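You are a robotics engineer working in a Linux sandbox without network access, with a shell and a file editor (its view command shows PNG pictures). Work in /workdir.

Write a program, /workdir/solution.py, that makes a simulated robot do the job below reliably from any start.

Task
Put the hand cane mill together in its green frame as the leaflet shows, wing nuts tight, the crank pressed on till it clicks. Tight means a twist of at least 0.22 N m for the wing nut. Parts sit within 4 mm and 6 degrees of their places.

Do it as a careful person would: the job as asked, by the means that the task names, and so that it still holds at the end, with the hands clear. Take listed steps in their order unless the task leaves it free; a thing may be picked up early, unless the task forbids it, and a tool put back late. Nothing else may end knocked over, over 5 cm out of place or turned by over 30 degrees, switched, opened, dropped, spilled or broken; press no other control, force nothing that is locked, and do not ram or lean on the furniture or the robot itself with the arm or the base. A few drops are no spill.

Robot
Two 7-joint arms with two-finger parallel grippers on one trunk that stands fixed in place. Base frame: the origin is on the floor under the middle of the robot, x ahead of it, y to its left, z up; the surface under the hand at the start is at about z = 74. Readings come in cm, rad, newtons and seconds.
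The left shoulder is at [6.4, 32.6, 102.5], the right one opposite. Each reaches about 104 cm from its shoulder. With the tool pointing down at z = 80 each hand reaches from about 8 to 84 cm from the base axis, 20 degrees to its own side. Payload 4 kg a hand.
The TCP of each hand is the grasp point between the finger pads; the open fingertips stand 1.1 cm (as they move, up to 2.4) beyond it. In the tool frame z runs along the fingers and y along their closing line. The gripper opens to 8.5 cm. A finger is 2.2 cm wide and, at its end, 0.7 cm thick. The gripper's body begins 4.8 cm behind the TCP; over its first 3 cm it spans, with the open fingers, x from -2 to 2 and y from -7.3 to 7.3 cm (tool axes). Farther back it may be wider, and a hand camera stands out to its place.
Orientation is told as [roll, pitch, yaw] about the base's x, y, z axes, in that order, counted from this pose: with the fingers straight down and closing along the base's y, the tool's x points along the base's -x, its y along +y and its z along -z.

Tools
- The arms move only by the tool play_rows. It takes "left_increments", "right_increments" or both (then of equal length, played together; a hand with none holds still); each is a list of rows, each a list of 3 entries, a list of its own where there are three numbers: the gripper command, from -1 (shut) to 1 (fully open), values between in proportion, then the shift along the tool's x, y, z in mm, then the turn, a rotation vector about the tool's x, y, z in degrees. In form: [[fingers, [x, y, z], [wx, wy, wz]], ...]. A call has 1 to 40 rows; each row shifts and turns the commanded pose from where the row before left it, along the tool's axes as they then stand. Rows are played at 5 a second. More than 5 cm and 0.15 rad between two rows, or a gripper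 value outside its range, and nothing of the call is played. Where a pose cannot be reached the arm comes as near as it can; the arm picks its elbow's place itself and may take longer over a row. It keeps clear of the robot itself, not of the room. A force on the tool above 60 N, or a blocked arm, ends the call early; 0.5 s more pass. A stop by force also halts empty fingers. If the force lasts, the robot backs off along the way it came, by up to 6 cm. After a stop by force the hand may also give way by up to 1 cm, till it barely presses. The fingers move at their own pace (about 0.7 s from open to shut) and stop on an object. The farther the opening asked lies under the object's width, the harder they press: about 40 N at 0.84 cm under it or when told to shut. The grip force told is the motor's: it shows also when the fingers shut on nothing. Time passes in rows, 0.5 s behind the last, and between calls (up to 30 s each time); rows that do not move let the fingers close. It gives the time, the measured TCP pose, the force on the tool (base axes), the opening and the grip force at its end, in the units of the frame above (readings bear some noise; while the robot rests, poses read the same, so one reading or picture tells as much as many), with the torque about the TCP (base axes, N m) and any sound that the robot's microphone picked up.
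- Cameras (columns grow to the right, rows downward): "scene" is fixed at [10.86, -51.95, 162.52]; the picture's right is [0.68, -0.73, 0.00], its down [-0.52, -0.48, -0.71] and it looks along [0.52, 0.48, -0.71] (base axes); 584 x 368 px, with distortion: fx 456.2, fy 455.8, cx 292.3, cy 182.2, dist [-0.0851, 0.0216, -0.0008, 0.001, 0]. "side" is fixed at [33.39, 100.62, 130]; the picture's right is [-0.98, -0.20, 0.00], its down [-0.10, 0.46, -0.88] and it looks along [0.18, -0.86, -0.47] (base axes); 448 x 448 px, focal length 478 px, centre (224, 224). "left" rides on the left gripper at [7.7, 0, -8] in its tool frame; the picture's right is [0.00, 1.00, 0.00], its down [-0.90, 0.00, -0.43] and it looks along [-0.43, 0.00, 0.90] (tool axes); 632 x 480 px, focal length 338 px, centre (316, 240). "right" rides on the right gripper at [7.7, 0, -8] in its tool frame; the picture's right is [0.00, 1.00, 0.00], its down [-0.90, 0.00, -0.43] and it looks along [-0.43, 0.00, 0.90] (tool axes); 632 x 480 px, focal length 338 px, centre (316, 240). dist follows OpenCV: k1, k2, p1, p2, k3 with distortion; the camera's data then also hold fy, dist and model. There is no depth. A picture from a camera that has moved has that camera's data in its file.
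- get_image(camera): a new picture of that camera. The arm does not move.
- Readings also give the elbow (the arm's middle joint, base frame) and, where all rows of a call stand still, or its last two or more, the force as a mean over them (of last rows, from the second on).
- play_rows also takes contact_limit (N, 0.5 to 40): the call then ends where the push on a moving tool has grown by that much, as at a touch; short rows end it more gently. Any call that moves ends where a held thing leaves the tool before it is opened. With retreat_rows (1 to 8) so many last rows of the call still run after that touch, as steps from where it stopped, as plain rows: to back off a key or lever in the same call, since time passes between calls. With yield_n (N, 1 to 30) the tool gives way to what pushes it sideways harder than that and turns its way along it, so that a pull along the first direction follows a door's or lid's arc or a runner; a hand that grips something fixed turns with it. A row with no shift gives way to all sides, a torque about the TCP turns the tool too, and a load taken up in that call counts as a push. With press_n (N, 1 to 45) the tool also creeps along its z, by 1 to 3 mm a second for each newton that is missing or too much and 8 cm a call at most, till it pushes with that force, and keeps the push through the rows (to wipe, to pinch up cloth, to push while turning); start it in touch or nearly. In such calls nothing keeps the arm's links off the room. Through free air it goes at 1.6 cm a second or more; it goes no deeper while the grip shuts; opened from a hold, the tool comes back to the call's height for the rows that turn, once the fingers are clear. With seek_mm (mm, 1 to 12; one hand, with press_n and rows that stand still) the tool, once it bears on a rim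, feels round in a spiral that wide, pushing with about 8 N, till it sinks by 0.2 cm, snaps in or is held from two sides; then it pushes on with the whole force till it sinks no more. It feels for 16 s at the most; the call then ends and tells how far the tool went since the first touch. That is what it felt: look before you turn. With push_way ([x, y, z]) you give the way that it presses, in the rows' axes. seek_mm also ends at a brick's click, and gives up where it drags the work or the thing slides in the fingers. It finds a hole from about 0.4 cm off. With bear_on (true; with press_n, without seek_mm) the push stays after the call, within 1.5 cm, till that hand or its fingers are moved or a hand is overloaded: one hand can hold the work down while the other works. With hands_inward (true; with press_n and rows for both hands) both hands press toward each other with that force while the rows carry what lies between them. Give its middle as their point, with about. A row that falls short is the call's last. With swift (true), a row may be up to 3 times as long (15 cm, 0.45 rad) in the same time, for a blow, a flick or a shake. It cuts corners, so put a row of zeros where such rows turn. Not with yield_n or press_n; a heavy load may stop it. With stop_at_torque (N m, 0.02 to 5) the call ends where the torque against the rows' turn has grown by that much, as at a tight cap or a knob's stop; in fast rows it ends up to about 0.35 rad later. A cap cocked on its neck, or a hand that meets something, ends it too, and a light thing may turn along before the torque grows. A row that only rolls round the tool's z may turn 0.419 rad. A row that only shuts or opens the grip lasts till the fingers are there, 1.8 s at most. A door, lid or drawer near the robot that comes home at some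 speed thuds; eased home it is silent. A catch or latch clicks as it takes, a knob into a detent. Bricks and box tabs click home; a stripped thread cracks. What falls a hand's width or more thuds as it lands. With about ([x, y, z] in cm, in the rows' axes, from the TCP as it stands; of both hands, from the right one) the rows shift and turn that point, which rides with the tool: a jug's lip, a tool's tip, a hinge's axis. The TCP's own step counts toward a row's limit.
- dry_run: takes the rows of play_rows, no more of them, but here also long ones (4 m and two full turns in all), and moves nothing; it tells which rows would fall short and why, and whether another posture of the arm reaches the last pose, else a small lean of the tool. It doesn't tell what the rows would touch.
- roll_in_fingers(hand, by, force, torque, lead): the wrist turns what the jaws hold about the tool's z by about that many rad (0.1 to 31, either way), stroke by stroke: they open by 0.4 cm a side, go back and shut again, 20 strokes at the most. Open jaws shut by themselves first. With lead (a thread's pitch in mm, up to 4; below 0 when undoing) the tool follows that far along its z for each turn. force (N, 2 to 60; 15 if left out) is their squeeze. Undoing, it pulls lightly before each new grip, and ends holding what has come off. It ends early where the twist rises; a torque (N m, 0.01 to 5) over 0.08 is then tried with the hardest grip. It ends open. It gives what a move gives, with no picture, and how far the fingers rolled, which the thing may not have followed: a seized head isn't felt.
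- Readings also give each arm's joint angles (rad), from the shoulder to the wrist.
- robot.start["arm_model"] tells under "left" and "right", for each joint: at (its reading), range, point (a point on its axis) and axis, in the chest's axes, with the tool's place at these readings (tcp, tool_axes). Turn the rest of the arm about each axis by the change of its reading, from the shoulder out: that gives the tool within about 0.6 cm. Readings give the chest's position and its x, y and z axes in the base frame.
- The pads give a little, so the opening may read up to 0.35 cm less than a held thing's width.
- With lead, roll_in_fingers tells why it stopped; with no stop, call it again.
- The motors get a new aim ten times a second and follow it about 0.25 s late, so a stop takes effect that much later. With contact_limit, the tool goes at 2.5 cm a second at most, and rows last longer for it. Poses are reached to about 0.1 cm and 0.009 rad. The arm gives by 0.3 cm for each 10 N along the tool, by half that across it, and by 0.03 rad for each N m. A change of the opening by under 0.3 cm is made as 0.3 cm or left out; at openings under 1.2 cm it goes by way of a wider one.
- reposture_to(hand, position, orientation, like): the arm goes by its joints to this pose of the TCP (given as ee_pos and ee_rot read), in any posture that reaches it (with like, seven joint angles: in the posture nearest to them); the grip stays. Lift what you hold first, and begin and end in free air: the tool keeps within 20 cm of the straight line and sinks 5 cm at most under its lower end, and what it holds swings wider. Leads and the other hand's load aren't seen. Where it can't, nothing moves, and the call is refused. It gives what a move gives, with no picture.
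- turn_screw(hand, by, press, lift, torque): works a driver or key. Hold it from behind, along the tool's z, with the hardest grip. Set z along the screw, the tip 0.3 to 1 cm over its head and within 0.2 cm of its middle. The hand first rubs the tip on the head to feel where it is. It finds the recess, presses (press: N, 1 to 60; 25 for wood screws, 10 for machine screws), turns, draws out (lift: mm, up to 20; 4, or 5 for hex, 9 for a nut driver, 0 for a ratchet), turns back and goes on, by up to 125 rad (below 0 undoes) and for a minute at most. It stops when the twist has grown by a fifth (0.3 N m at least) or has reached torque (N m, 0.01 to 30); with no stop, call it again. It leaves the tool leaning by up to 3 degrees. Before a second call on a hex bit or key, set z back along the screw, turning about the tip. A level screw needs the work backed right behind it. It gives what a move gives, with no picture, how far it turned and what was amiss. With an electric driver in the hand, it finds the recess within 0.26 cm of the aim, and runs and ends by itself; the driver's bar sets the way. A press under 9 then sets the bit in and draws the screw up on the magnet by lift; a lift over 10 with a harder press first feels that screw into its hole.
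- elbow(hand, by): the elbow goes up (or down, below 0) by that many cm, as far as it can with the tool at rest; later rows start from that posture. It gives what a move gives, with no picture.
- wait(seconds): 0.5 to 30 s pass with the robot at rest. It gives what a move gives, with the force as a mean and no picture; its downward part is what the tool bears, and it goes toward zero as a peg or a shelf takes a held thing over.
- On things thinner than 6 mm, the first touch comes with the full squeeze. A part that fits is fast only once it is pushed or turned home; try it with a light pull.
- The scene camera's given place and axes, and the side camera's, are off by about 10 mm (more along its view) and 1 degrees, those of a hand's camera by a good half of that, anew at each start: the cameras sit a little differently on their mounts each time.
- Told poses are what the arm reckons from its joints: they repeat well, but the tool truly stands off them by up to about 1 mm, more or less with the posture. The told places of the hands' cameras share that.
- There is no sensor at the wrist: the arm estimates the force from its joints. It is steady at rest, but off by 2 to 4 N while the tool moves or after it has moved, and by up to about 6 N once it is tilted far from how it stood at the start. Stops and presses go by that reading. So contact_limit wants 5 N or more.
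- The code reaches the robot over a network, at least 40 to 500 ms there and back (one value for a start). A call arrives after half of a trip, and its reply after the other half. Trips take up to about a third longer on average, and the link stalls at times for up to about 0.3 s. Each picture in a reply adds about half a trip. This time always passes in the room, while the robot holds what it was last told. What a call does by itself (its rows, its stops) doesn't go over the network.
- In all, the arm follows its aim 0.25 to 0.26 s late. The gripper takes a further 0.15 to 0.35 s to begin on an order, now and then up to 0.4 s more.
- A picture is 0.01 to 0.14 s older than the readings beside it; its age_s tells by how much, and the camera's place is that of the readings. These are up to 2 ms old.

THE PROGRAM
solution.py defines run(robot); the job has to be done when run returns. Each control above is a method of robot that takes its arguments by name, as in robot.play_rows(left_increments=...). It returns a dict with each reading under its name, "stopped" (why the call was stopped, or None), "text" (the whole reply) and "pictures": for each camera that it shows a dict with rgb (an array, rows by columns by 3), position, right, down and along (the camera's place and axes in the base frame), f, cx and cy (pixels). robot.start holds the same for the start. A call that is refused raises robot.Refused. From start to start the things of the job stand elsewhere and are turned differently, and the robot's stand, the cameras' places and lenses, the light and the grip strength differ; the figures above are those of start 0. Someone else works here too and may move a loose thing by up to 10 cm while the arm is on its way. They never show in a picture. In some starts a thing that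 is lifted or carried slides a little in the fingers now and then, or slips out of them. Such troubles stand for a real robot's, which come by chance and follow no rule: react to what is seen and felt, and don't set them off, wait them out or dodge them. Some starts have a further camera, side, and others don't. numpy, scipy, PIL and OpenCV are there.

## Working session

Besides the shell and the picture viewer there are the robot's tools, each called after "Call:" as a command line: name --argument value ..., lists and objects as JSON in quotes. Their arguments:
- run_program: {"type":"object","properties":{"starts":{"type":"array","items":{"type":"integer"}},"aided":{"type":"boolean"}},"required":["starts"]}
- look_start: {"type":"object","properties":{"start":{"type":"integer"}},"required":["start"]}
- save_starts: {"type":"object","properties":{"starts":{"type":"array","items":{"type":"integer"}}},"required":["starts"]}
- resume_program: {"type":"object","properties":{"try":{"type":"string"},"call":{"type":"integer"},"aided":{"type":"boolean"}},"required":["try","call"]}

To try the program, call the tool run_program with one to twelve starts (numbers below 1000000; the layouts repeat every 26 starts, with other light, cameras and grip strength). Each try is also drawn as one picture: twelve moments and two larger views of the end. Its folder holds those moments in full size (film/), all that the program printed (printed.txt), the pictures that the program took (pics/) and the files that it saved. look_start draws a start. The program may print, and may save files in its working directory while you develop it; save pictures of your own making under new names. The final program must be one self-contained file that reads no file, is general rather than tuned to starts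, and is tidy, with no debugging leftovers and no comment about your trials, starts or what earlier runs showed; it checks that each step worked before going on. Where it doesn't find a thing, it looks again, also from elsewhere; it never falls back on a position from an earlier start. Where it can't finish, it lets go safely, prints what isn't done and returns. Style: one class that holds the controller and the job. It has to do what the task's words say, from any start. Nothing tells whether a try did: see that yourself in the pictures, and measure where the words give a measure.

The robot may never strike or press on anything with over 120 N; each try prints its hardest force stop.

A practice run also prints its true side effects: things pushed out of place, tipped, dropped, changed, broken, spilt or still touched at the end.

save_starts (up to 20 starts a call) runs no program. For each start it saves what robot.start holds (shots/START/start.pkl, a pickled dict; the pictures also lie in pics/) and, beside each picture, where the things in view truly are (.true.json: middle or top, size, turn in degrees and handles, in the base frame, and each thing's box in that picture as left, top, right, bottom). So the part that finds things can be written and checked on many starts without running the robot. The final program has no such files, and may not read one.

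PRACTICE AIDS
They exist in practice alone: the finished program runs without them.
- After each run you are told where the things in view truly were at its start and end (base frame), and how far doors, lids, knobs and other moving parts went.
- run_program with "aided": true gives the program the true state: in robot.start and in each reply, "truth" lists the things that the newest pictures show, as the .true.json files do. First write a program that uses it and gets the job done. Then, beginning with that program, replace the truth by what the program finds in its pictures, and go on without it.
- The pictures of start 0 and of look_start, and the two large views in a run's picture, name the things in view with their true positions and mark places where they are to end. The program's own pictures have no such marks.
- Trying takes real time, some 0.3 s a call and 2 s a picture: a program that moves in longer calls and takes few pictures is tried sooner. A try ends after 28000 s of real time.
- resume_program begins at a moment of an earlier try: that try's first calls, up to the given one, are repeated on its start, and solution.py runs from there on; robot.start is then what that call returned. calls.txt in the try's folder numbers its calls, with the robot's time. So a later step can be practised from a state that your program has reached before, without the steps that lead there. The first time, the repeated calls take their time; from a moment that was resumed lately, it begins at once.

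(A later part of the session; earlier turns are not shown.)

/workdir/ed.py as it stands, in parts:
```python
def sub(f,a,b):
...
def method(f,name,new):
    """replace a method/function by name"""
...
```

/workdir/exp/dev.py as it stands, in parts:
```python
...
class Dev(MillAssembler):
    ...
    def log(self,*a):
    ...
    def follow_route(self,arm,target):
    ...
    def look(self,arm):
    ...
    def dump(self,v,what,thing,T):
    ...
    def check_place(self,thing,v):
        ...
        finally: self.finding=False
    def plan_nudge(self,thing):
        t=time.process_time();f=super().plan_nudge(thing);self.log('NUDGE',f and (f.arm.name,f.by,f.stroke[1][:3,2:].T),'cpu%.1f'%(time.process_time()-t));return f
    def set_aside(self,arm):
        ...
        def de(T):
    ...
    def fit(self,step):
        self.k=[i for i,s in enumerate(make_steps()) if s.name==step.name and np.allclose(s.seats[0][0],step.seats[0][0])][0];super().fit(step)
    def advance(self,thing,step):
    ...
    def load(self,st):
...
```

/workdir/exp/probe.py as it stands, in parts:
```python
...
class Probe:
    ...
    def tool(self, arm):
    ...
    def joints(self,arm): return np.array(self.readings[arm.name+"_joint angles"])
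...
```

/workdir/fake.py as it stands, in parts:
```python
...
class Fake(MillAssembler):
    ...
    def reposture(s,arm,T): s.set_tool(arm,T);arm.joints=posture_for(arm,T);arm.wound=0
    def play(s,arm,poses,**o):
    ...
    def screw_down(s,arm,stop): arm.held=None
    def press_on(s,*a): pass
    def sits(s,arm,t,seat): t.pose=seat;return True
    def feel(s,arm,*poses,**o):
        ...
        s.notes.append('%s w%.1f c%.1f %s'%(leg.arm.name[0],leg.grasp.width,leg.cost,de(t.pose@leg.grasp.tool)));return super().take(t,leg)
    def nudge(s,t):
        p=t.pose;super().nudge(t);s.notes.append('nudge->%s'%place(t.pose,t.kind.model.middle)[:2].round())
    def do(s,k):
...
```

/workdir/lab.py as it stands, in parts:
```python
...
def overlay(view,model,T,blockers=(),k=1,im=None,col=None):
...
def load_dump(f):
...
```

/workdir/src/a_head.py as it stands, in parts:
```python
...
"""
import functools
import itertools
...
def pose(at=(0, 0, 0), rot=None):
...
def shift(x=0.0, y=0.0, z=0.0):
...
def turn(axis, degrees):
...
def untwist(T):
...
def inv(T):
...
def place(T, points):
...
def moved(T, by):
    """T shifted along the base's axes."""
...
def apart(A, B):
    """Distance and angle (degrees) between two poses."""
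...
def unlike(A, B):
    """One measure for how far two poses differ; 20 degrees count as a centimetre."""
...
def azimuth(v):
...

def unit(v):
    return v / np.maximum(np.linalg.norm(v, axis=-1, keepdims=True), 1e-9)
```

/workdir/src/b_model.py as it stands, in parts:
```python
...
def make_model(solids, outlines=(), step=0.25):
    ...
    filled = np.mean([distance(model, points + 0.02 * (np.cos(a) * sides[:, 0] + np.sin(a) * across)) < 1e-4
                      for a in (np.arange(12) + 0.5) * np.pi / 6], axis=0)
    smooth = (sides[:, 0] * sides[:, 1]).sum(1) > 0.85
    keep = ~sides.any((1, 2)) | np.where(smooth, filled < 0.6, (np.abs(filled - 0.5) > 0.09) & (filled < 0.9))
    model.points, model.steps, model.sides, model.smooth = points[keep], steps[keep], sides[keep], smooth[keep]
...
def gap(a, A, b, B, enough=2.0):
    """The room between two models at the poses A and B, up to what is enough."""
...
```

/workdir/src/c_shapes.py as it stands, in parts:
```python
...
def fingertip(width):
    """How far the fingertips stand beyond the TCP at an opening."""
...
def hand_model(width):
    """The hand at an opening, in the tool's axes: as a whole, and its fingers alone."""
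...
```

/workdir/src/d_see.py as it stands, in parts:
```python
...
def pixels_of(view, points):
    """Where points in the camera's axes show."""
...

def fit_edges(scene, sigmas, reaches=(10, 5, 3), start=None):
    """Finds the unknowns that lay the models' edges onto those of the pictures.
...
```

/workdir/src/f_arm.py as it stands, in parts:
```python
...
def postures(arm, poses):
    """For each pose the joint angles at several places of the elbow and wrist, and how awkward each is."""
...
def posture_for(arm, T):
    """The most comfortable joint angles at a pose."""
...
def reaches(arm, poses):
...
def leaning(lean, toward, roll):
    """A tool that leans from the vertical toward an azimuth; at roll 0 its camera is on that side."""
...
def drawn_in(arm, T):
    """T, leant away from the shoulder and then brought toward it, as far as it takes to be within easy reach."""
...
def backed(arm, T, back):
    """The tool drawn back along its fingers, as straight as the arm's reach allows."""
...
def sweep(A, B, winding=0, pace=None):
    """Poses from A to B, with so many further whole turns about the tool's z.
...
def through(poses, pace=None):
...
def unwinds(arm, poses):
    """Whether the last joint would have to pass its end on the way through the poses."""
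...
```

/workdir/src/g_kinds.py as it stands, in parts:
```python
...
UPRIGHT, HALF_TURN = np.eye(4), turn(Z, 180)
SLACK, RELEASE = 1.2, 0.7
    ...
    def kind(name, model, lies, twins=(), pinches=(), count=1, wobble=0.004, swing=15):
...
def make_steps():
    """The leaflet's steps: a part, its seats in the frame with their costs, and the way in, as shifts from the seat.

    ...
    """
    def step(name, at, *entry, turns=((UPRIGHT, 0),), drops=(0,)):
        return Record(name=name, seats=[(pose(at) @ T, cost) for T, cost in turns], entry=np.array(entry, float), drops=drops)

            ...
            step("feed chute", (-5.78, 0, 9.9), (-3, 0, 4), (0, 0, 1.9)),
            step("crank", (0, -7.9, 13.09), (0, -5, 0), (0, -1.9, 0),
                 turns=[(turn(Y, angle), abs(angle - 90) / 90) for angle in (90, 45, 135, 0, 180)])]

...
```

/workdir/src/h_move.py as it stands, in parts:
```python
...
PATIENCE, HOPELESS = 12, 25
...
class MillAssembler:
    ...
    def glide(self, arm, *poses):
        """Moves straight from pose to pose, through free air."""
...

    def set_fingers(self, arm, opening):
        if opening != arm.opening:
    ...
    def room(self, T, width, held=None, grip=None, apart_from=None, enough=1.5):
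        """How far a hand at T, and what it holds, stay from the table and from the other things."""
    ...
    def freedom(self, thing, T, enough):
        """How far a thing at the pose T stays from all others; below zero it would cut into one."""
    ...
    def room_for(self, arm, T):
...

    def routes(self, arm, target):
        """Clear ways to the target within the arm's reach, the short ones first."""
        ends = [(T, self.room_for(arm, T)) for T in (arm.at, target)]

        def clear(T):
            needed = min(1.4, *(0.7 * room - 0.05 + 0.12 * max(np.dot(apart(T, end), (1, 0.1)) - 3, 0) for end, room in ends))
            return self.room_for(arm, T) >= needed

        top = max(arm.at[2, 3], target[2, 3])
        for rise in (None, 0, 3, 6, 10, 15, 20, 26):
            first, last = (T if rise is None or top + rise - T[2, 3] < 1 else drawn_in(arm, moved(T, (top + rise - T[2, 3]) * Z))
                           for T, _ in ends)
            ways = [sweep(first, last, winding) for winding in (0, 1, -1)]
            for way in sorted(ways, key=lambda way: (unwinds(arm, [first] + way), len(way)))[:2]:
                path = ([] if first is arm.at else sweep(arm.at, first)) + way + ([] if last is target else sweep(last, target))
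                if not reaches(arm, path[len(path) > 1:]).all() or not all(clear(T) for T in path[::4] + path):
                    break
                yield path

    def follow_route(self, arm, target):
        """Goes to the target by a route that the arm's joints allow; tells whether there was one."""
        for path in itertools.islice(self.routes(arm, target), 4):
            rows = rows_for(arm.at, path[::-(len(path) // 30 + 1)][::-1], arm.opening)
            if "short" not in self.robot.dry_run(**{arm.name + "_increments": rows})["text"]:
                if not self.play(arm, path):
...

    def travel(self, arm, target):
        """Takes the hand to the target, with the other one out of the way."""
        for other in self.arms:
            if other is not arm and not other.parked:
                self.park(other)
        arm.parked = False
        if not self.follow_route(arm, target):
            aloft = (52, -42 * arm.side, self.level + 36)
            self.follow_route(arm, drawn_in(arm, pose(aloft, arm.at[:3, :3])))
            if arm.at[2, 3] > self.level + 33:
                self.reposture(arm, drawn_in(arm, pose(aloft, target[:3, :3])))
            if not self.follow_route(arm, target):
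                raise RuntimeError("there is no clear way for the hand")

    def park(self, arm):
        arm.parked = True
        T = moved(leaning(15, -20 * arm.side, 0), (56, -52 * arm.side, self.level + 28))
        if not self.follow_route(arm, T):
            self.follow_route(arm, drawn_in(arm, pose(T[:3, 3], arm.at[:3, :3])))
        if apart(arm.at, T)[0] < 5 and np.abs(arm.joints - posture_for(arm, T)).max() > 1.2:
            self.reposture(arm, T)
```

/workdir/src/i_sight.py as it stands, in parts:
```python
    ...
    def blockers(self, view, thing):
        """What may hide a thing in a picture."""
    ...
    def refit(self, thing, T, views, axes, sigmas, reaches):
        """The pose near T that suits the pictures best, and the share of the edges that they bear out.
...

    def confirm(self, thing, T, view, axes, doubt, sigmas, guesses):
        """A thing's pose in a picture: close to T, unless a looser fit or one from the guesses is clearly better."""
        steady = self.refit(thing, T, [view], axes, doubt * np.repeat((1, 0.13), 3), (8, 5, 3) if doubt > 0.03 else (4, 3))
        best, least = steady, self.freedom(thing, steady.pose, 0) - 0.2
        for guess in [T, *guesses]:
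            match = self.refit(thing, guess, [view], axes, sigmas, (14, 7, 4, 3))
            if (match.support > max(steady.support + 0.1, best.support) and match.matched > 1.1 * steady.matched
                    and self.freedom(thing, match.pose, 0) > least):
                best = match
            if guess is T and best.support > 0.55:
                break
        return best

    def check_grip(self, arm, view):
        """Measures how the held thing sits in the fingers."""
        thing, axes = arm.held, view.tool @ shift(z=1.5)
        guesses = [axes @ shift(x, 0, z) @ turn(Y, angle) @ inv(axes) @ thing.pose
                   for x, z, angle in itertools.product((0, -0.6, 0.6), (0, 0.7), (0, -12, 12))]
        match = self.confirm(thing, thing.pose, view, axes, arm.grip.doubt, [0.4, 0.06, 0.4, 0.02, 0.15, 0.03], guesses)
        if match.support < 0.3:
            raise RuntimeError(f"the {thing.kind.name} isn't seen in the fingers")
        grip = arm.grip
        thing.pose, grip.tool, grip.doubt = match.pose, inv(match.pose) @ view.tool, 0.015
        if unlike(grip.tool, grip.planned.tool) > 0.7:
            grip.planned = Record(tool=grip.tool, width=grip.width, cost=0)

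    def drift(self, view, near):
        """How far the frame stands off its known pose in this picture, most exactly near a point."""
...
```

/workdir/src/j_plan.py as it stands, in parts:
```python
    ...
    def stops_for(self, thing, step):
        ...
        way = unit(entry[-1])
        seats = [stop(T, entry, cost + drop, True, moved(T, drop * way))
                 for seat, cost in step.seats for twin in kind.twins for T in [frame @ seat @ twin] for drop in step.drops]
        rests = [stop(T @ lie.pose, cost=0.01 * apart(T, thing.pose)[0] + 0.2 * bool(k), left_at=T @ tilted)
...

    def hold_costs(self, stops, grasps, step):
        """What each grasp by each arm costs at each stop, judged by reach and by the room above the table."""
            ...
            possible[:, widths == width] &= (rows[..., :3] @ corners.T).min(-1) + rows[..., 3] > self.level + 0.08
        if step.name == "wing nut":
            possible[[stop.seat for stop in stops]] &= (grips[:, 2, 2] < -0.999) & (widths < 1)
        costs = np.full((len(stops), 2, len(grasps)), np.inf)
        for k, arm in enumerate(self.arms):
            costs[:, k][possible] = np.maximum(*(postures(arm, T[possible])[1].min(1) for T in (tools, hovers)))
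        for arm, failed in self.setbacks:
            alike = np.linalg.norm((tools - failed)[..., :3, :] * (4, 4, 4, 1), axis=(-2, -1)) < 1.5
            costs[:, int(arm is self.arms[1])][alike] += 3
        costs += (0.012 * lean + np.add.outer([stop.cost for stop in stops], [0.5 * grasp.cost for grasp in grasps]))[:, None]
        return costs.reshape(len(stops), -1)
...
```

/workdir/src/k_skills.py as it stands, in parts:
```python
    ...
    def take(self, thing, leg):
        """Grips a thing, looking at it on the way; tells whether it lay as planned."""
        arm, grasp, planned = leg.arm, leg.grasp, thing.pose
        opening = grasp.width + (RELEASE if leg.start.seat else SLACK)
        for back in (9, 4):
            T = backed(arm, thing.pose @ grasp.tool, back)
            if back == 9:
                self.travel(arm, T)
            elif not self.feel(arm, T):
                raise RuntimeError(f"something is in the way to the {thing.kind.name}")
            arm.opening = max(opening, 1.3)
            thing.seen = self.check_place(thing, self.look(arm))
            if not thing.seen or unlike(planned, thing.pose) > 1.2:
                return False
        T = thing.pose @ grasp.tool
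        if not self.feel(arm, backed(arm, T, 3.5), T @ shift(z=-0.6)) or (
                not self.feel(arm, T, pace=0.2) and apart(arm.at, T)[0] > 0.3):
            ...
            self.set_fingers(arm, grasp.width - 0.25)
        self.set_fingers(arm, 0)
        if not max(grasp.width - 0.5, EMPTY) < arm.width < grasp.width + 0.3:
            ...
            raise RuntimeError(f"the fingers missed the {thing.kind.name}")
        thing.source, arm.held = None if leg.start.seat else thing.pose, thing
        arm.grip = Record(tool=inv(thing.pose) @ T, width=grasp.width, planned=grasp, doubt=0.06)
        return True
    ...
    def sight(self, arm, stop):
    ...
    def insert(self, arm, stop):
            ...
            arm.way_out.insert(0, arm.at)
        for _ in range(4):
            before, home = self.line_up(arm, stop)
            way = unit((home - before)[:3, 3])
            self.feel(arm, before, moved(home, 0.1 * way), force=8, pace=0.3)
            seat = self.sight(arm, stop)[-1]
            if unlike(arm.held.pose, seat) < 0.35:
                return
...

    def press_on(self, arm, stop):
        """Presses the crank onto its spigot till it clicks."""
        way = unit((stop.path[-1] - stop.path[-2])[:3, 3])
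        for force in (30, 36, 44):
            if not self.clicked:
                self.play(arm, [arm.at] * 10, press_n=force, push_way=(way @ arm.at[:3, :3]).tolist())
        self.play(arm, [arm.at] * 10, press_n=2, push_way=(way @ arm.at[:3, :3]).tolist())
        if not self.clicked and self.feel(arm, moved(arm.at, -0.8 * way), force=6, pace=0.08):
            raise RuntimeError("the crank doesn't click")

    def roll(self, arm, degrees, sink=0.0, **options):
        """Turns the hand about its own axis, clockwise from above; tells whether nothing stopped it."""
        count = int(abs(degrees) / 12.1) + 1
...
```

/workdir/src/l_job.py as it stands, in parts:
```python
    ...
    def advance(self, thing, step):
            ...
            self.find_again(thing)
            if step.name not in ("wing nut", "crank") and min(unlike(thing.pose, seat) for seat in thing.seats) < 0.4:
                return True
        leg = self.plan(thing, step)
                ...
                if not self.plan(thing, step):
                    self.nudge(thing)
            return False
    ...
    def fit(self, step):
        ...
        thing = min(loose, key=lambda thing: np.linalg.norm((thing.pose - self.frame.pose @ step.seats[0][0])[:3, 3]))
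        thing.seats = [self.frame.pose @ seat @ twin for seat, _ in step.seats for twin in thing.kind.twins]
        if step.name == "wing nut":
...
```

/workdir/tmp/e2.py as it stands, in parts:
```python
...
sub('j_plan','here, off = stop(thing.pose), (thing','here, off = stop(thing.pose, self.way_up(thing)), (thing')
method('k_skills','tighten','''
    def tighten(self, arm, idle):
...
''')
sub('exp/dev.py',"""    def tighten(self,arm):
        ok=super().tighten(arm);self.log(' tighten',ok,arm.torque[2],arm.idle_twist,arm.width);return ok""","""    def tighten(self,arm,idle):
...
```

```bash
cd /workdir; cat ed.py; sed -n '/^FULL_OPEN/,$p' src/c_shapes.py | sed -n '/def fingertip/,/def pads_model/p'; cat exp/nutp.py
```

```text
def sub(f,a,b):
    f='/workdir/src/'+f+'.py' if '/' not in f else f
    s=open(f).read();assert s.count(a)==1,(f,a,s.count(a));open(f,'w').write(s.replace(a,b))
def method(f,name,new):
    """replace a method/function by name"""
    import re
    f='/workdir/src/'+f+'.py' if '/' not in f else f
    s=open(f).read();m=re.search(r'^( *)def '+name+r'\(',s,re.M);assert m,name
    ind=m.group(1);rest=s[m.end():];e=re.search(r'\n+(?= {0,%d}[^ \n])'%len(ind),rest)
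    end=m.end()+(e.start() if e else len(rest.rstrip('\n')))
    open(f,'w').write(s[:m.start()]+new.strip('\n')+s[end:])
def fingertip(width):
    """How far the fingertips stand beyond the TCP at an opening."""
    return np.sqrt(5.75 ** 2 - (width / 2 - 0.57) ** 2) - 3.3


@functools.lru_cache(maxsize=64)
def hand_model(width):
    """The hand at an opening, in the tool's axes: as a whole, and its fingers alone."""
    def link(half, *joints):
        return np.vstack([rod(0, at, (-half, 0.6), (half, 0.6), sides=8) for at in joints])

    y, tip = width / 2, fingertip(width)
    swing = np.arctan2(tip + 3.3, y - 0.57) - 0.99
    knuckle, heel = (3.06 + 3.17 * np.cos(swing), -8.35 + 3.17 * np.sin(swing)), (y + 2.55, tip - 5.1)
    fingers = both(1, box((-1.1, 1.1), (y, y + 0.72), (tip - 3.75, tip)),
                   np.r_[box((-0.8, 0.8), (y + 0.7, y + 1.3), (tip - 0.6,)), link(1.3, (y + 0.8, tip - 4.45), heel)],
                   link(1.95, (y + 0.8, tip - 4.45), (1.32, -7.75)), link(1.2, heel, knuckle, (3.06, -8.35)))
    body = [np.r_[box((-2, 2), (-2, 2), (-4.8,)), box((-2, 2), (-3.8, 3.8), (-7.8,))],
            np.r_[box((-2, 2), (-3.8, 3.8), (-7.8,)), rod(2, (0, 0), (-10, 3.9), (-14, 3.9), sides=12)],
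            box((6.3, 9.7), (-1.4, 1.4), (-11.5, -7.8)), prism(1, (-1, 1), [(3, -11.5), (3, -13), (8, -12), (7, -10)]),
            box((3, 8), (-4.6, 4.6), (-16.5, -13.8)), box((-5.6, -3), (-1.7, 1.7), (-11.8, -7.9)),
            rod(2, (0, 0), (-14, 4.6), (-22, 4.6), (-27, 6.5), (-36, 6.5), sides=8)]
    return Record(whole=make_model(fingers + body, step=0.5), fingers=make_model(fingers, step=0.5))


def pads_model():

def run(robot):
    global SKIM
    m=start_dev(robot);m.call('wait',seconds=0.5);step=make_steps()[10];m.verbose=True
    sf=m.set_fingers
    def set_fingers(arm,o):
        sf(arm,o)
        if o<3.5: v=m.look(arm);cv2.imwrite('c%04d.jpg'%m.n,cv2.resize(v.rgb[230:400,200:430,::-1],None,fx=2,fy=2,interpolation=cv2.INTER_CUBIC))
    m.set_fingers=set_fingers
    nuts=[t for t in m.things if t.kind.name=='wing nut']
    j=0
    for i in range(16):
        th=min(nuts,key=lambda t:t.pose[0,3]+100*(t.pose[2,2]>.5))
        if th.pose[2,2]>.5: break
        SKIM=(0.0,0.0,0.06,0.06,0.12,0.12,0.18,0.18,0.24,0.24,.3,.3)[j%12]
        try:
            if not th.seen: m.find_again(th)
            leg=m.plan(th,step)
            if leg.grasp.width<1: continue
            m.log('TRY',SKIM,th.pose[2,:3])
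            if not m.take(th,leg): continue
            j+=1
            arm=leg.arm;T=arm.at;m.lift(arm,leg.start)
            S=pose(T[:3,3])@turn(Z,(25 if i%8<4 else -25))@pose(rot=T[:3,:3])
            m.glide(arm,moved(S,0.5*Z));m.feel(arm,moved(S,-0.0*Z),force=5,pace=.15);m.let_go(arm,4.6)
        except RuntimeError as e: m.report(e);th.seen=False
```

```bash
cd /workdir; python - <<'E'
from ed import *
sub('b_model','''for a in (np.arange(12) + 0.5) * np.pi / 6], axis=0)''','''for a in (np.arange(24) + 0.5) * np.pi / 12], axis=0)''')
sub('b_model','''(np.abs(filled - 0.5) > 0.09) & (filled < 0.9))''','''(filled < 0.41) | (np.abs(filled - 0.77) < 0.12))''')
sub('d_see','''def fit_edges(''','''def gain(match, other):
    """How much better one fit is borne out than another, judged by the edges that both have in sight."""
    common = np.minimum(match.lengths[1], other.lengths[1])
    shares = [fit.lengths[0] / np.maximum(fit.lengths[1], 1e-6) for fit in (match, other)]
    return common @ (shares[0] - shares[1]) / (common.sum() + 60)


def fit_edges(''')
method('i_sight','confirm','''
    def confirm(self, thing, T, view, axes, doubt, sigmas, guesses):
        """A thing's pose in a picture: close to T, unless a looser fit or one from the guesses is clearly better."""
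        best = steady = self.refit(thing, T, [view], axes, doubt * np.repeat((1, 0.13), 3), (8, 5, 3) if doubt > 0.03 else (4, 3))
        for guess in [T, *guesses]:
            match = self.refit(thing, guess, [view], axes, sigmas, (14, 7, 4, 3))
            if gain(match, steady) > 0.14 and match.support > best.support:
                best = match
            if guess is T and best.support > 0.62:
                break
        return best
''')
method('i_sight','check_grip','''
    def check_grip(self, arm, view):
        """Measures how the held thing sits in the fingers."""
        thing, grip, axes = arm.held, arm.grip, view.tool @ shift(z=1.5)
        slides = [-0.4 * Z, -0.9 * Z, 0.6 * axes[:3, 0], -0.6 * axes[:3, 0]]
        guesses = [moved(thing.pose, by) for by in slides] + [
            moved(axes @ turn(Y, angle) @ inv(axes) @ thing.pose, -down * Z) for angle in (-12, 12, -25, 25) for down in (0, 0.5)]
        match = self.confirm(thing, thing.pose, view, axes, grip.doubt, [0.4, 0.06, 0.4, 0.02, 0.07, 0.03], guesses)
        if match.support < 0.3:
            raise RuntimeError(f"the {thing.kind.name} isn't seen in the fingers")
        thing.pose, grip.tool, grip.doubt = match.pose, inv(match.pose) @ view.tool, 0.015
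        if unlike(grip.tool, grip.planned.tool) > 0.7:
            grip.planned = Record(tool=grip.tool, width=grip.width, cost=0)
''')
E
cat > tmp/slide.py <<'E'
from lab import *
out=[]
for R in sorted(glob.glob('runs/026_start[38]')+glob.glob('runs/031_*'))[int(sys.argv[1])::2]:
    fs=sorted(glob.glob(R+'/v*.pkl'));last=None
    for p,f in zip(['']+fs,fs):
        if 'grip' in f:
            m,v,t,d=load_dump(f);first='place' in p or last is None
            G=inv(d['before'])@v.tool if first else last;t.pose=T=v.tool@inv(G)
            arm=Record(held=t,grip=Record(tool=G,doubt=0.06 if first else 0.015,planned=Record(tool=G),width=1))
            try: m.check_grip(arm,v)
            except RuntimeError: pass
            last=arm.grip.tool;axes=v.tool@shift(z=1.5);y=untwist(inv(axes)@t.pose@inv(T)@axes)
            out.append((f,t.kind.name,m.refit(t,t.pose,[v],axes,[.001]*6,(3,)).support,y,-v.tool[2,:3],first))
        if 'sits' in f:
            m,v,t,d=load_dump(f)
            if t.kind.name=='crank': continue
            seat=d['before'];mid=place(seat,t.kind.model.middle);D=m.drift(v,mid)
            r=m.confirm(t,D@seat,v,pose(mid),0.05,[0.4]*3+[0.06]*3,[D@moved(seat,up*Z) for up in (0.5,1,1.7,2.5)])
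            if unlike(inv(D)@r.pose,seat)>0.25 or r.support<0.5: print(f,t.kind.name,'%.2f'%r.support,apart(inv(D)@r.pose,seat))
pickle.dump(out,open('tmp/slide%s.pkl'%sys.argv[1],'wb'))
E
export OMP_NUM_THREADS=1; cp tmp/slide.py ./_s.py; time (python _s.py 0 & python _s.py 1; wait); rm _s.py
python - <<'E'
import pickle,numpy as np,collections
np.set_printoptions(precision=2,suppress=True,linewidth=200)
o=sorted(pickle.load(open('tmp/slide0.pkl','rb'))+pickle.load(open('tmp/slide1.pkl','rb')),key=lambda r:r[0])
q=collections.defaultdict(list)
for f,n,s,y,gr,first in o:
    q[n].append(s)
    if np.linalg.norm(y[:3])>0.2 or abs(y[4])>0.04: print(f[5:-9],n[:10],'%.2f'%s,y[[0,2]],'%.0f'%np.degrees(y[4]),gr[[0,2]],'first'*first)
print({n:np.percentile(v,[0,10,50]).round(2).tolist() for n,v in q.items()})
E
```

```text
026_start3/v0084 pulp strai 0.79 [-0.13  1.24] -2 [0. 1.] 
026_start3/v0087 pulp strai 0.80 [ 0.11 -0.43] 0 [-0.06  1.  ] 
026_start3/v0225 short bloc 0.72 [-0.12  0.24] 3 [0. 1.] 
026_start3/v0339 wing nut 0.41 [ 0.21 -0.15] -0 [-0.  1.] 
026_start8/v0073 juice pan 0.65 [ 0.1  -0.18] -3 [-0.13  0.99] 
026_start8/v0075 juice pan 0.78 [0.2  0.01] -10 [-0.14  0.99] 
026_start8/v0126 short roll 0.76 [ 0.01 -0.2 ] 0 [0.01 1.  ] 
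031_start11/v0058 juice pan 0.73 [0.01 0.52] -1 [0. 1.] 
031_start11/v0303 top bridge 0.77 [-0.07  0.33] -1 [-0.26  0.97] 
031_start11/v0478 wing nut 0.40 [-0.37 -0.22] 11 [-0.01  1.  ] first
031_start11/v0617 crank 0.71 [-0.09  0.2 ] -0 [0.26 0.97] 
031_start16/v0083 pulp strai 0.85 [-0.06  0.22] -0 [-0.26  0.97] 
031_start16/v0152 tall block 0.83 [-0.05  0.3 ] -0 [0. 1.] 
031_start16/v0244 gear guard 0.83 [-0.21  0.23] 2 [-0.71  0.7 ] 
031_start16/v0285 top bridge 0.82 [0.01 0.56] -0 [-0.  1.] 
031_start2/v0082 pulp strai 0.79 [-0.02  0.25] -0 [-0.  1.] 
031_start2/v0502 wing nut 0.61 [ 0.23 -0.14] -1 [-0.01  1.  ] first
031_start23/v0388 gear guard 0.74 [-1.09  0.59] 0 [-0.71  0.71] first
031_start23/v0429 gear guard 0.80 [-0.45  0.42] -1 [-0.7   0.71] 
031_start5/v0056 juice pan 0.80 [0.23 0.06] -0 [-0.26  0.96] first
{'juice pan': [0.6, 0.63, 0.73], 'pulp strainer': [0.69, 0.73, 0.8], 'short roller': [0.49, 0.55, 0.63], 'tall block': [0.56, 0.72, 0.78], 'long roller': [0.56, 0.61, 0.67], 'short block': [0.56, 0.65, 0.72], 'gear guard': [0.71, 0.74, 0.83], 'top bridge': [0.67, 0.73, 0.79], 'wing nut': [0.32, 0.41, 0.5], 'feed chute': [0.65, 0.68, 0.79], 'crank': [0.71, 0.78, 0.79]}
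real	0m32.566s
user	0m57.692s
sys	0m0.295s
```

```bash
cd /workdir; python - <<'E'
from lab import *
ims=[]
for f in ['026_start3/v0339','031_start11/v0478','031_start2/v0502','031_start8/v0352','031_start2/v0376','031_start16/v0370']:
    g=sorted(glob.glob('runs/'+f[:-5]+'v*_grip.pkl'));g=[x for x in g if x>='runs/'+f][0]
    m,v,t,d=load_dump(g);C=inv(v.camera)@d['after']
    raw=cv2.resize(v.rgb,None,fx=3,fy=3,interpolation=cv2.INTER_CUBIC)
    im=overlay(v,t.kind.model,C,m.blockers(v,t),3)
    c=(pixels_of(v,place(C,t.kind.model.middle))*3).astype(int);sl=np.s_[c[1]-190:c[1]+190,c[0]-110:c[0]+110]
    ims.append(np.vstack([raw[sl],im[sl]]));print(g,d['width'],(inv(d['after'])@v.tool)[:3,3],m.refit(t,d['after'],[v],d['after'],[.001]*6,(3,)).support)
cv2.imwrite('tmp/m.jpg',np.hstack(ims)[...,::-1])
E
```

```text
runs/026_start3/v0339_grip.pkl 0.32 [0.149 0.008 3.912] 0.4316827837160953
runs/031_start11/v0478_grip.pkl 0.33 [-0.093  0.001  3.762] 0.3692918967150778
runs/031_start2/v0502_grip.pkl 0.32 [-0.094 -0.014  3.918] 0.6016801776591408
runs/031_start8/v0353_grip.pkl 0.32 [0.011 0.002 3.828] 0.5351860285019253
runs/031_start2/v0378_grip.pkl 0.32 [-0.015 -0.007  3.826] 0.5034290162488145
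runs/031_start16/v0370_grip.pkl 0.33 [0.001 0.006 3.835] 0.5272220596035393
```

View /workdir/tmp/m.jpg

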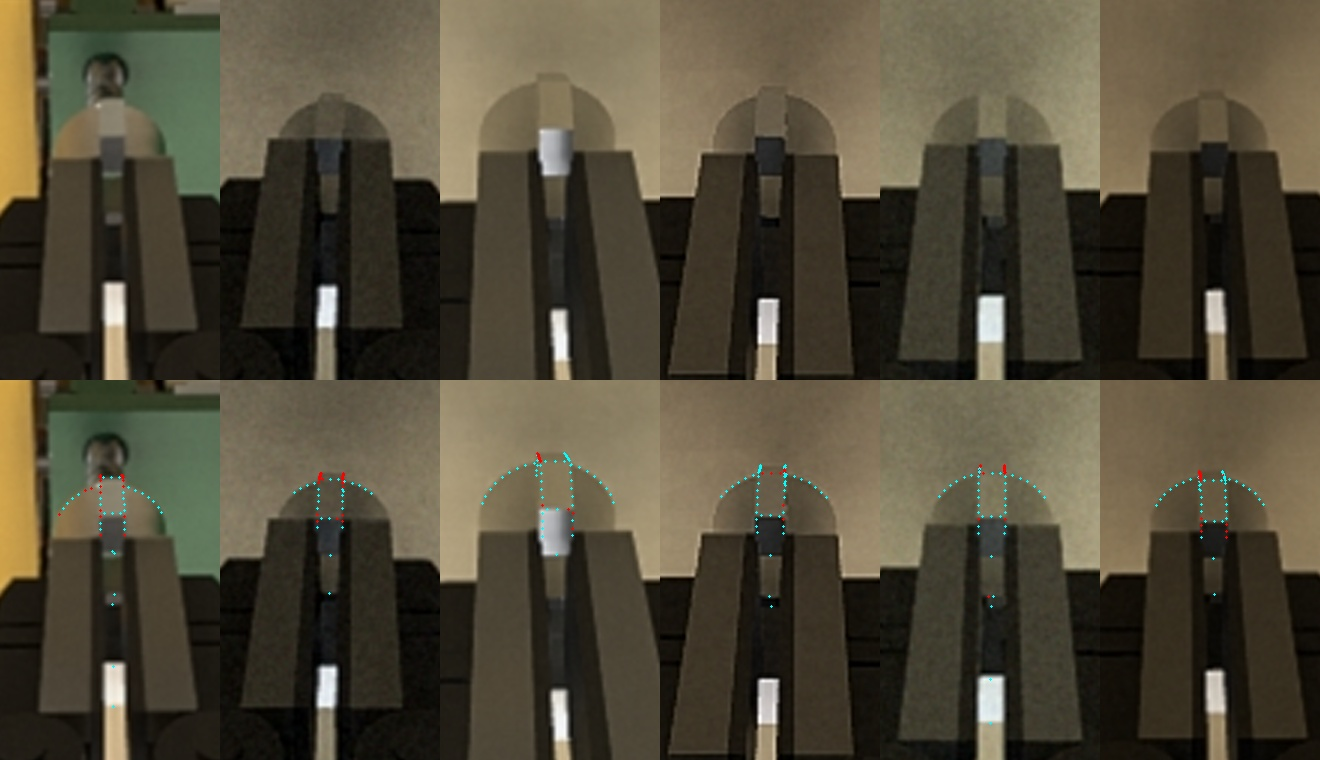

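```bash
cd /workdir; python - <<'E'
from lab import *
ims=[]
for g in ['runs/031_start8/v0335_grip.pkl','runs/031_start2/v0485_grip.pkl','runs/031_start16/v0473_grip.pkl']:
    m,v,t,d=load_dump(g);r=m.refit(t,d['after'],[v],d['after'],[.2]*3+[.05]*3,(5,4,3));C=inv(v.camera)@r.pose
    raw=cv2.resize(v.rgb,None,fx=4,fy=4,interpolation=cv2.INTER_CUBIC)
    im=overlay(v,t.kind.model,C,m.blockers(v,t),4)
    c=(pixels_of(v,place(C,t.kind.model.middle))*4).astype(int);sl=np.s_[c[1]-170:c[1]+170,c[0]-220:c[0]+220]
    ims.append(np.vstack([raw[sl],im[sl]]));print(r.support)
cv2.imwrite('tmp/m.jpg',np.hstack(ims)[...,::-1])
E
```

```text
0.791502803219186
0.7639591235271563
0.7577356432980933
```

View /workdir/tmp/m.jpg

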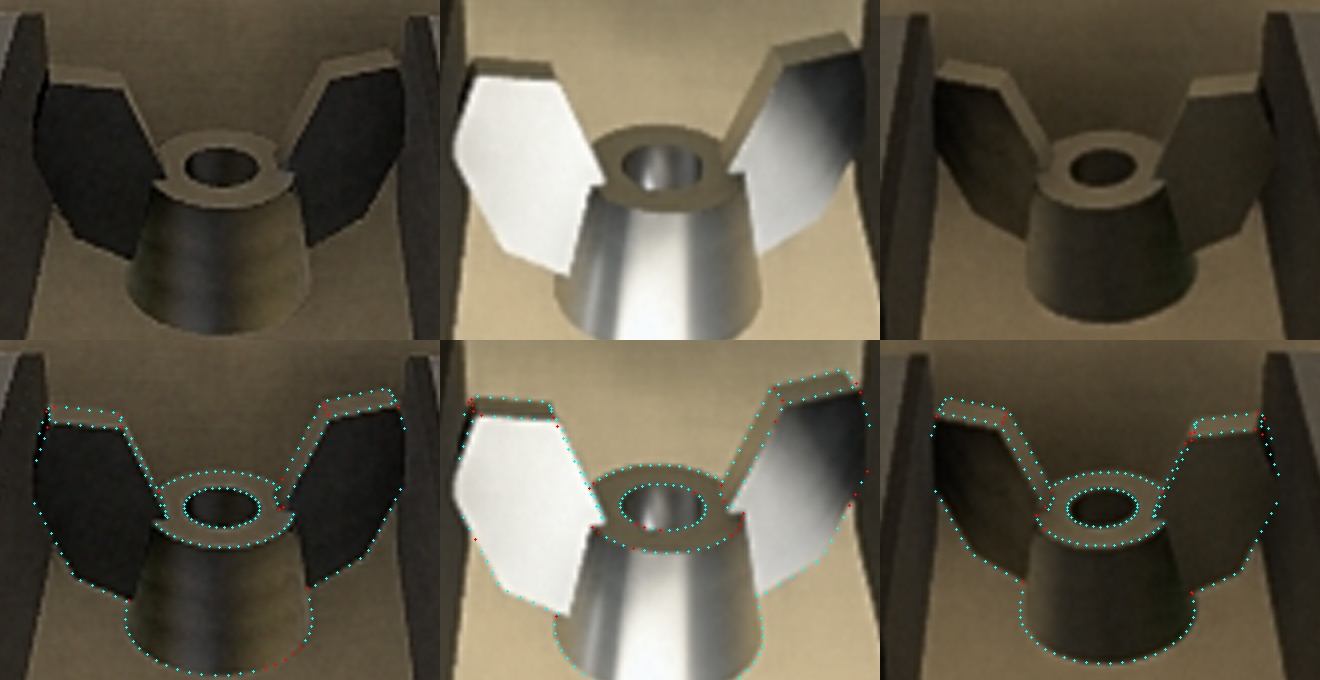

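```bash
cd /workdir; python - <<'E'
from ed import *
# ---- grip prior along gravity
sub('i_sight','''        match = self.confirm(thing, thing.pose, view, axes, grip.doubt, [0.4, 0.06, 0.4, 0.02, 0.07, 0.03], guesses)''',
'''        plumb = axes @ turn(Y, np.degrees(np.arctan2(-axes[2, 0], -axes[2, 2])))
        match = self.confirm(thing, thing.pose, view, plumb, grip.doubt, [0.15, 0.06, 0.4, 0.02, 0.07, 0.03], guesses)''')
# ---- seats without costs
sub('g_kinds','''a part, its seats in the frame with their costs, and the way in''','''a part, its seats in the frame, and the way in''')
sub('g_kinds','''    def step(name, at, *entry, turns=((UPRIGHT, 0),), drops=(0,)):
        return Record(name=name, seats=[(pose(at) @ T, cost) for T, cost in turns], entry=np.array(entry, float), drops=drops)''',
'''    def step(name, at, *entry, turns=(UPRIGHT,), drops=(0,)):
        return Record(name=name, seats=[pose(at) @ T for T in turns], entry=np.array(entry, float), drops=drops)''')
sub('g_kinds','''(0, -1.9, 0),
                 turns=[(turn(Y, angle), abs(angle - 90) / 90) for angle in (90, 45, 135, 0, 180)])]''','''(0, -1.9, 0), turns=[turn(Y, angle) for angle in range(0, 360, 15)])]''')
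sub('j_plan','''        seats = [stop(T, entry, cost + drop, True, moved(T, drop * way))
                 for seat, cost in step.seats for twin''','''        seats = [stop(T, entry, drop, True, moved(T, drop * way))
                 for seat in step.seats for twin''')
sub('l_job','''step.seats[0][0]''','''step.seats[0]''')
sub('l_job','''for seat, _ in step.seats''','''for seat in step.seats''')
for f in ('exp/dev.py','fake.py'):
    s=open(f).read().replace('seats[0][0]','seats[0]');open(f,'w').write(s)
sub('j_plan','''        if step.name == "wing nut":
            possible[[stop.seat for stop in stops]] &= (grips[:, 2, 2] < -0.999) & (widths < 1)
''','''        seated, awkward = [stop.seat for stop in stops], 0.012 * lean
        if step.name == "wing nut":
            possible[seated] &= (grips[:, 2, 2] < -0.999) & (widths < 1)
        if step.name == "crank":    # the wrist bears a sideways push best when the hand points a little forward
            awkward[seated] += 12 * np.abs(tools[seated, :, 0, 2] - 0.3)
''')
sub('j_plan','''costs += (0.012 * lean + np.add''','''costs += (awkward + np.add''')
method('k_skills','press_on','''
    def press_on(self, arm, stop):
        """Presses the crank onto its spigot till it clicks."""
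        way, straight = unit((stop.path[-1] - stop.path[-2])[:3, 3]), arm.at[:3, :3]
        for force in (28, 35, 42):
            if not self.clicked:
                self.press(arm, [arm.at] * 10, way, force)
        self.press(arm, [arm.at] * 10, way, 2)
        self.glide(arm, pose(arm.at[:3, 3], straight))
        if not self.clicked and self.feel(arm, moved(arm.at, -1.0 * way), force=10, pace=0.1):
            raise RuntimeError("the crank doesn't click")
''')
sub('h_move','''    def set_fingers(self''','''    def press(self, arm, poses, way, force):
        """Takes the tool through the poses while it pushes one way with a force."""
        return self.play(arm, poses, press_n=force, push_way=(way @ arm.at[:3, :3]).tolist())

    def set_fingers(self''')
# ---- travel
method('h_move','routes','''
    def routes(self, arm, target):
        """Clear ways to the target within the arm's reach, the short ones first."""
        ends = [(T, self.room_for(arm, T)) for T in (arm.at, target)]

        def clear(T):
            needed = min(1.4, *(0.7 * room - 0.05 + 0.12 * max(np.dot(apart(T, end), (1, 0.1)) - 3, 0) for end, room in ends))
            return self.room_for(arm, T) >= needed

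        def leaving(T, back, height):
            stations = [T] + [backed(arm, T, back)] * bool(back)
            rise = height - stations[-1][2, 3]
            return stations + [drawn_in(arm, moved(stations[-1], rise * Z))] * int(rise > 1)

        top = max(arm.at[2, 3], target[2, 3])
        for back, height in itertools.product((0, 8), (0, *top + np.array([0, 3, 6, 10, 15, 20, 26]))):
            first, last = (leaving(T, back, height) for T, _ in ends)
            ways = [sweep(first[-1], last[-1], winding) for winding in (0, 1, -1)]
            for way in sorted(ways, key=lambda way: (unwinds(arm, first[-1:] + way), len(way)))[:2]:
                path = through(first) + way + through(last[::-1])
                if not reaches(arm, path[len(path) > 1:]).all() or not all(clear(T) for T in path[::4] + path):
                    break
                yield path
''')
method('h_move','travel','''
    def travel(self, arm, target):
        """Takes the hand to the target, with the other one out of the way."""
        for other in self.arms:
            if other is not arm and not other.parked:
                self.park(other)
        twisted = arm.joints[1] < 0 and abs(arm.joints[0]) > 1.5
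        arm.parked = False
        if twisted or not self.follow_route(arm, target):
            self.park(arm)
            arm.parked = False
            if not self.follow_route(arm, target):
                raise RuntimeError("there is no clear way for the hand")
''')
method('h_move','park','''
    def park(self, arm):
        """Takes the hand up and to its side, and the arm into its usual posture."""
        T = moved(leaning(15, -20 * arm.side, 0), (56, -52 * arm.side, self.level + 28))
        if not self.follow_route(arm, T):
            for inward in (0, 12):
                self.follow_route(arm, drawn_in(arm, pose(T[:3, 3] + inward * arm.side * Y + 6 * Z, arm.at[:3, :3])))
                if self.follow_route(arm, T):
                    break
        if arm.at[2, 3] > self.level + 26 and np.abs(arm.joints - posture_for(arm, T)).max() > 1.2:
            with contextlib.suppress(self.robot.Refused):
                self.reposture(arm, T)
        arm.parked = apart(arm.at, T)[0] < 20
''')
sub('a_head','import functools','import contextlib\nimport functools')
sub('h_move','''            if other is not arm and not other.parked:
                self.park(other)
''','''            if other is not arm and not other.parked:
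                self.park(other)
                if not other.parked:
                    raise RuntimeError("the other hand can't get out of the way")
''')
# ---- take
sub('k_skills','''        arm, grasp, planned = leg.arm, leg.grasp, thing.pose
        opening = grasp.width + (RELEASE if leg.start.seat else SLACK)
        for back in (9, 4):
            T = backed(arm, thing.pose @ grasp.tool, back)
            if back == 9:
                self.travel(arm, T)
            elif not self.feel(arm, T):
                raise RuntimeError(f"something is in the way to the {thing.kind.name}")
            arm.opening = max(opening, 1.3)
            thing.seen = self.check_place(thing, self.look(arm))
            if not thing.seen or unlike(planned, thing.pose) > 1.2:
                return False
        T = thing.pose @ grasp.tool
''','''        arm, grasp, planned = leg.arm, leg.grasp, thing.pose
        opening, T = grasp.width + (RELEASE if leg.start.seat else SLACK), planned @ grasp.tool
        for back in (9, 4):
            if back == 9:
                self.travel(arm, backed(arm, T, back))
            elif not self.feel(arm, backed(arm, T, back)):
                raise RuntimeError(f"something is in the way to the {thing.kind.name}")
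            arm.opening = max(opening, 1.3)
            thing.seen = self.check_place(thing, self.look(arm))
            T = level_change(planned, thing.pose, thing.kind.model.middle) @ planned @ grasp.tool
            if not thing.seen or unlike(planned @ grasp.tool, T) > 1.2:
                return False
''')
sub('k_skills','''        thing.source, arm.held = None if leg.start.seat else thing.pose, thing
''','''        thing.source, arm.held, self.clicked = None if leg.start.seat else thing.pose, thing, False
''')
sub('a_head','''def unit(v):''','''def level_change(A, B, point):
    """The shift of a point and the turn about the vertical that lead from the pose A to B."""
    R = B[:3, :3] @ A[:3, :3].T
    return pose(place(B, point)) @ turn(Z, azimuth((R[0, 0] + R[1, 1], R[1, 0] - R[0, 1]))) @ pose(-place(A, point))


def unit(v):''')
# ---- insert
sub('k_skills','''        for _ in range(4):
            before, home = self.line_up(arm, stop)
            way = unit((home - before)[:3, 3])
            self.feel(arm, before, moved(home, 0.1 * way), force=8, pace=0.3)
            seat = self.sight(arm, stop)[-1]
''','''        way = unit((path[-1] - path[-2])[:3, 3])
        for aside in (0, 0, 0.13, -0.13):
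            before, home = self.line_up(arm, stop)
            off = aside * unit(np.cross(way, home[:3, 1]))
            if not self.feel(arm, moved(before, off), moved(home, off + 0.1 * way), force=8, pace=0.3):
                arm.grip.doubt = 0.05
            seat = self.sight(arm, stop)[-1]
''')
# ---- drag
method('j_plan','plan_nudge','''
    def plan_drag(self, thing):
        """An arm and a stroke that draw a thing into the open under the shut fingers, if there is one."""
        model, hand = thing.kind.model, hand_model(0)
        middle = np.r_[place(thing.pose, model.middle)[:2], self.level]
        least = self.freedom(thing, thing.pose, 0.6) - 0.1
        shifts = []
        for way in (place(turn(Z, heading), X) for heading in range(0, 360, 15)):
            clear = itertools.takewhile(lambda n: self.freedom(thing, moved(thing.pose, n * way), 0.6) > least, range(1, 21))
            shifts += [n * way for n in clear if n % 4 == 0]
        spots = middle + np.reshape(shifts, (-1, 3))
        spans = np.min([np.linalg.norm((spots - arm.shoulder)[:, :2], axis=1) for arm in self.arms], axis=0)
        costs = (self.drawbacks(thing, spots) + 0.3 * np.linalg.norm(spots - middle, axis=1) + 2 * (spans - 64).clip(0)
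                 + 3 * np.maximum(42 - spots[:, 0], np.abs(spots[:, 1]) - 50).clip(0))
        points = place(thing.pose, model.probes)
        top = points[np.argmax(points[:, 2] - 0.2 * np.linalg.norm((points - middle)[:, :2], axis=1))]
        tools = [moved(leaning(lean, toward, roll), top) @ shift(z=-fingertip(0)) for lean in (0, 12, 24, 36, 48)
                 for toward in range(0, 360 if lean else 90, 30) for roll in (0, 90, 180, -90)]
        touches = []
        for T in tools:
            while gap(hand.fingers, T, model, thing.pose, 0.1) < -0.05:
                T = moved(T, 0.05 * Z)
            approach = [moved(T, up * Z) for up in (0, 1.5, 3)]
            for arm in self.arms:
                cost = postures(arm, approach)[1].min(1).max() + 8 * (1 + T[2, 2]) + self.ill_luck(arm, T)
                touches += [(cost, arm, approach)] * int(cost < HOPELESS)
        touches = [touch for touch in sorted(touches, key=lambda touch: touch[0])
                   if all(self.room(T, 0, apart_from=thing, enough=0.4) > 0.3 for T in touch[2])][:24]
        for by, (_, arm, (T, *_)) in itertools.product((spots - middle)[np.argsort(costs)], touches):
            stroke = through([T, moved(T, by)], 1.5)
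            if reaches(arm, stroke).all() and all(self.room(S, 0, apart_from=thing, enough=0.4) > 0.3 for S in stroke):
                return Record(arm=arm, tool=T, by=by)
        return None
''')
sub('j_plan','''        for arm, failed in self.setbacks:
            alike = np.linalg.norm((tools - failed)[..., :3, :] * (4, 4, 4, 1), axis=(-2, -1)) < 1.5
            costs[:, int(arm is self.arms[1])][alike] += 3
''','')
sub('j_plan','''for T in (tools, hovers)))
''','''for T in (tools, hovers)))
            costs[:, k] += self.ill_luck(arm, tools)
''')
sub('j_plan','''    def hold_costs(''','''    def ill_luck(self, arm, tools):
        """A cost for tool poses like those at which this step has gone wrong before."""
        return sum(3 * (np.linalg.norm((tools - failed)[..., :3, :] * (4, 4, 4, 1), axis=(-2, -1)) < 1.5)
                   for other, failed in self.setbacks if other is arm)

    def hold_costs(''')
method('k_skills','nudge','''
    def drag(self, thing):
        """Draws a thing that no grip can take to a better place, with the shut fingers pressed lightly on it."""
        found = self.plan_drag(thing)
        if not found:
            raise RuntimeError(f"no grip takes the {thing.kind.name} to its place")
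        arm, T = self.aim = found.arm, found.tool
        self.park_fingers(arm)
        self.travel(arm, moved(T, 3 * Z))
        thing.seen = False
        if self.feel(arm, moved(T, 0.5 * Z)) and not self.feel(arm, moved(T, -0.8 * Z), force=5, pace=0.12):
            self.press(arm, [arm.at] * 4 + through([arm.at, moved(arm.at, found.by)], 0.7), -Z, 6)
            thing.pose = moved(thing.pose, (arm.at - T)[:3, 3] * (1, 1, 0))
        self.glide(arm, drawn_in(arm, moved(arm.at, 3 * Z)))
'''.replace('self.park_fingers(arm)','self.set_fingers(arm, 0)'))
sub('l_job','self.nudge(thing)','self.drag(thing)')
sub('l_job','''            if step.name not in ("wing nut", "crank") and min(unlike(thing.pose, seat) for seat in thing.seats) < 0.4:
                return True''','''            fast = {"wing nut": False, "crank": self.clicked}.get(step.name, True)
            if fast and min(unlike(thing.pose, seat) for seat in thing.seats) < 0.4 + 0.3 * self.clicked:
                return True''')
s=open('exp/dev.py').read()
s=s.replace("def plan_nudge(self,thing):","def plan_drag(self,thing):").replace("super().plan_nudge(thing);self.log('NUDGE',f and (f.arm.name,f.by,f.stroke[1][:3,2:].T)","super().plan_drag(thing);self.log('DRAG',f and (f.arm.name,f.by,f.tool[:3,2],f.tool[:3,0])")
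open('exp/dev.py','w').write(s)
s=open('fake.py').read()
s=s.replace("def nudge(s,t):","def drag(s,t):").replace("super().nudge(t)","super().drag(t)").replace("    def press_on(s,*a): pass","    def press_on(s,*a): s.notes.append('crank '+de(s.leg.arm.at))")
open('fake.py','w').write(s)
E
export OMP_NUM_THREADS=1; (timeout 500 python fake.py 2 5 8 7 10 > tmp/f1.txt 2>&1 &  timeout 500 python fake.py 16 23 18 > tmp/f2.txt 2>&1; wait); cat tmp/f1.txt tmp/f2.txt | cut -c1-260
```

```text
5 ok  wing nut [array([52., -0.])] nudge->[44. -0.] | l w3.4 c10.4 lean1@-132 cam48 | l w0.3 c4.3 lean0@0 cam0 5s
8 ok  wing nut [array([79.,  2.])] nudge->[69. 19.] | l w3.4 c11.1 lean1@-44 cam136 | l w0.3 c4.3 lean0@0 cam0 4s
7 ok  wing nut [array([ 87., -23.])] nudge->[ 73. -37.] | r w3.4 c11.6 lean1@163 cam-17 | r w0.3 c4.8 lean0@0 cam30 3s
10 ok  wing nut [array([ 82., -30.])] nudge->[ 70. -42.] | r w3.4 c11.6 lean1@-57 cam123 | l w0.3 c3.7 lean0@0 cam60 3s
16 ok  gear guard [array([ 92., -51.])] r w6.2 c8.6 lean45@4 cam4 | r w6.2 c3.6 lean15@-120 cam-120 3s
16 ok  wing nut [array([ 54., -21.])] r w3.4 c16.0 lean1@-138 cam-138 | r w3.4 c10.8 lean1@150 cam-30 | r w0.3 c4.4 lean0@0 cam30 9s
23 ok  pulp strainer [array([91., 44.])] l w0.8 c10.0 lean30@-14 cam-14 | l w0.1 c3.4 lean0@0 cam-30 2s
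23 ok  wing nut [array([55., 20.])] nudge->[44. 23.] | l w3.4 c9.9 lean1@-119 cam61 | l w0.3 c3.7 lean0@0 cam0 4s
23 ok  wing nut [array([ 80., -21.])] nudge->[ 70. -39.] | r w3.4 c11.5 lean1@-165 cam15 | r w0.3 c4.8 lean0@0 cam30 4s
23 ok  feed chute [array([ 94., -25.])] r w5.7 c9.8 lean30@10 cam10 | r w5.9 c3.5 lean0@0 cam150 2s
18 ok  wing nut [array([ 84., -22.])] nudge->[ 74. -40.] | r w3.4 c11.7 lean1@-89 cam91 | l w0.3 c3.8 lean0@0 cam60 4s
```

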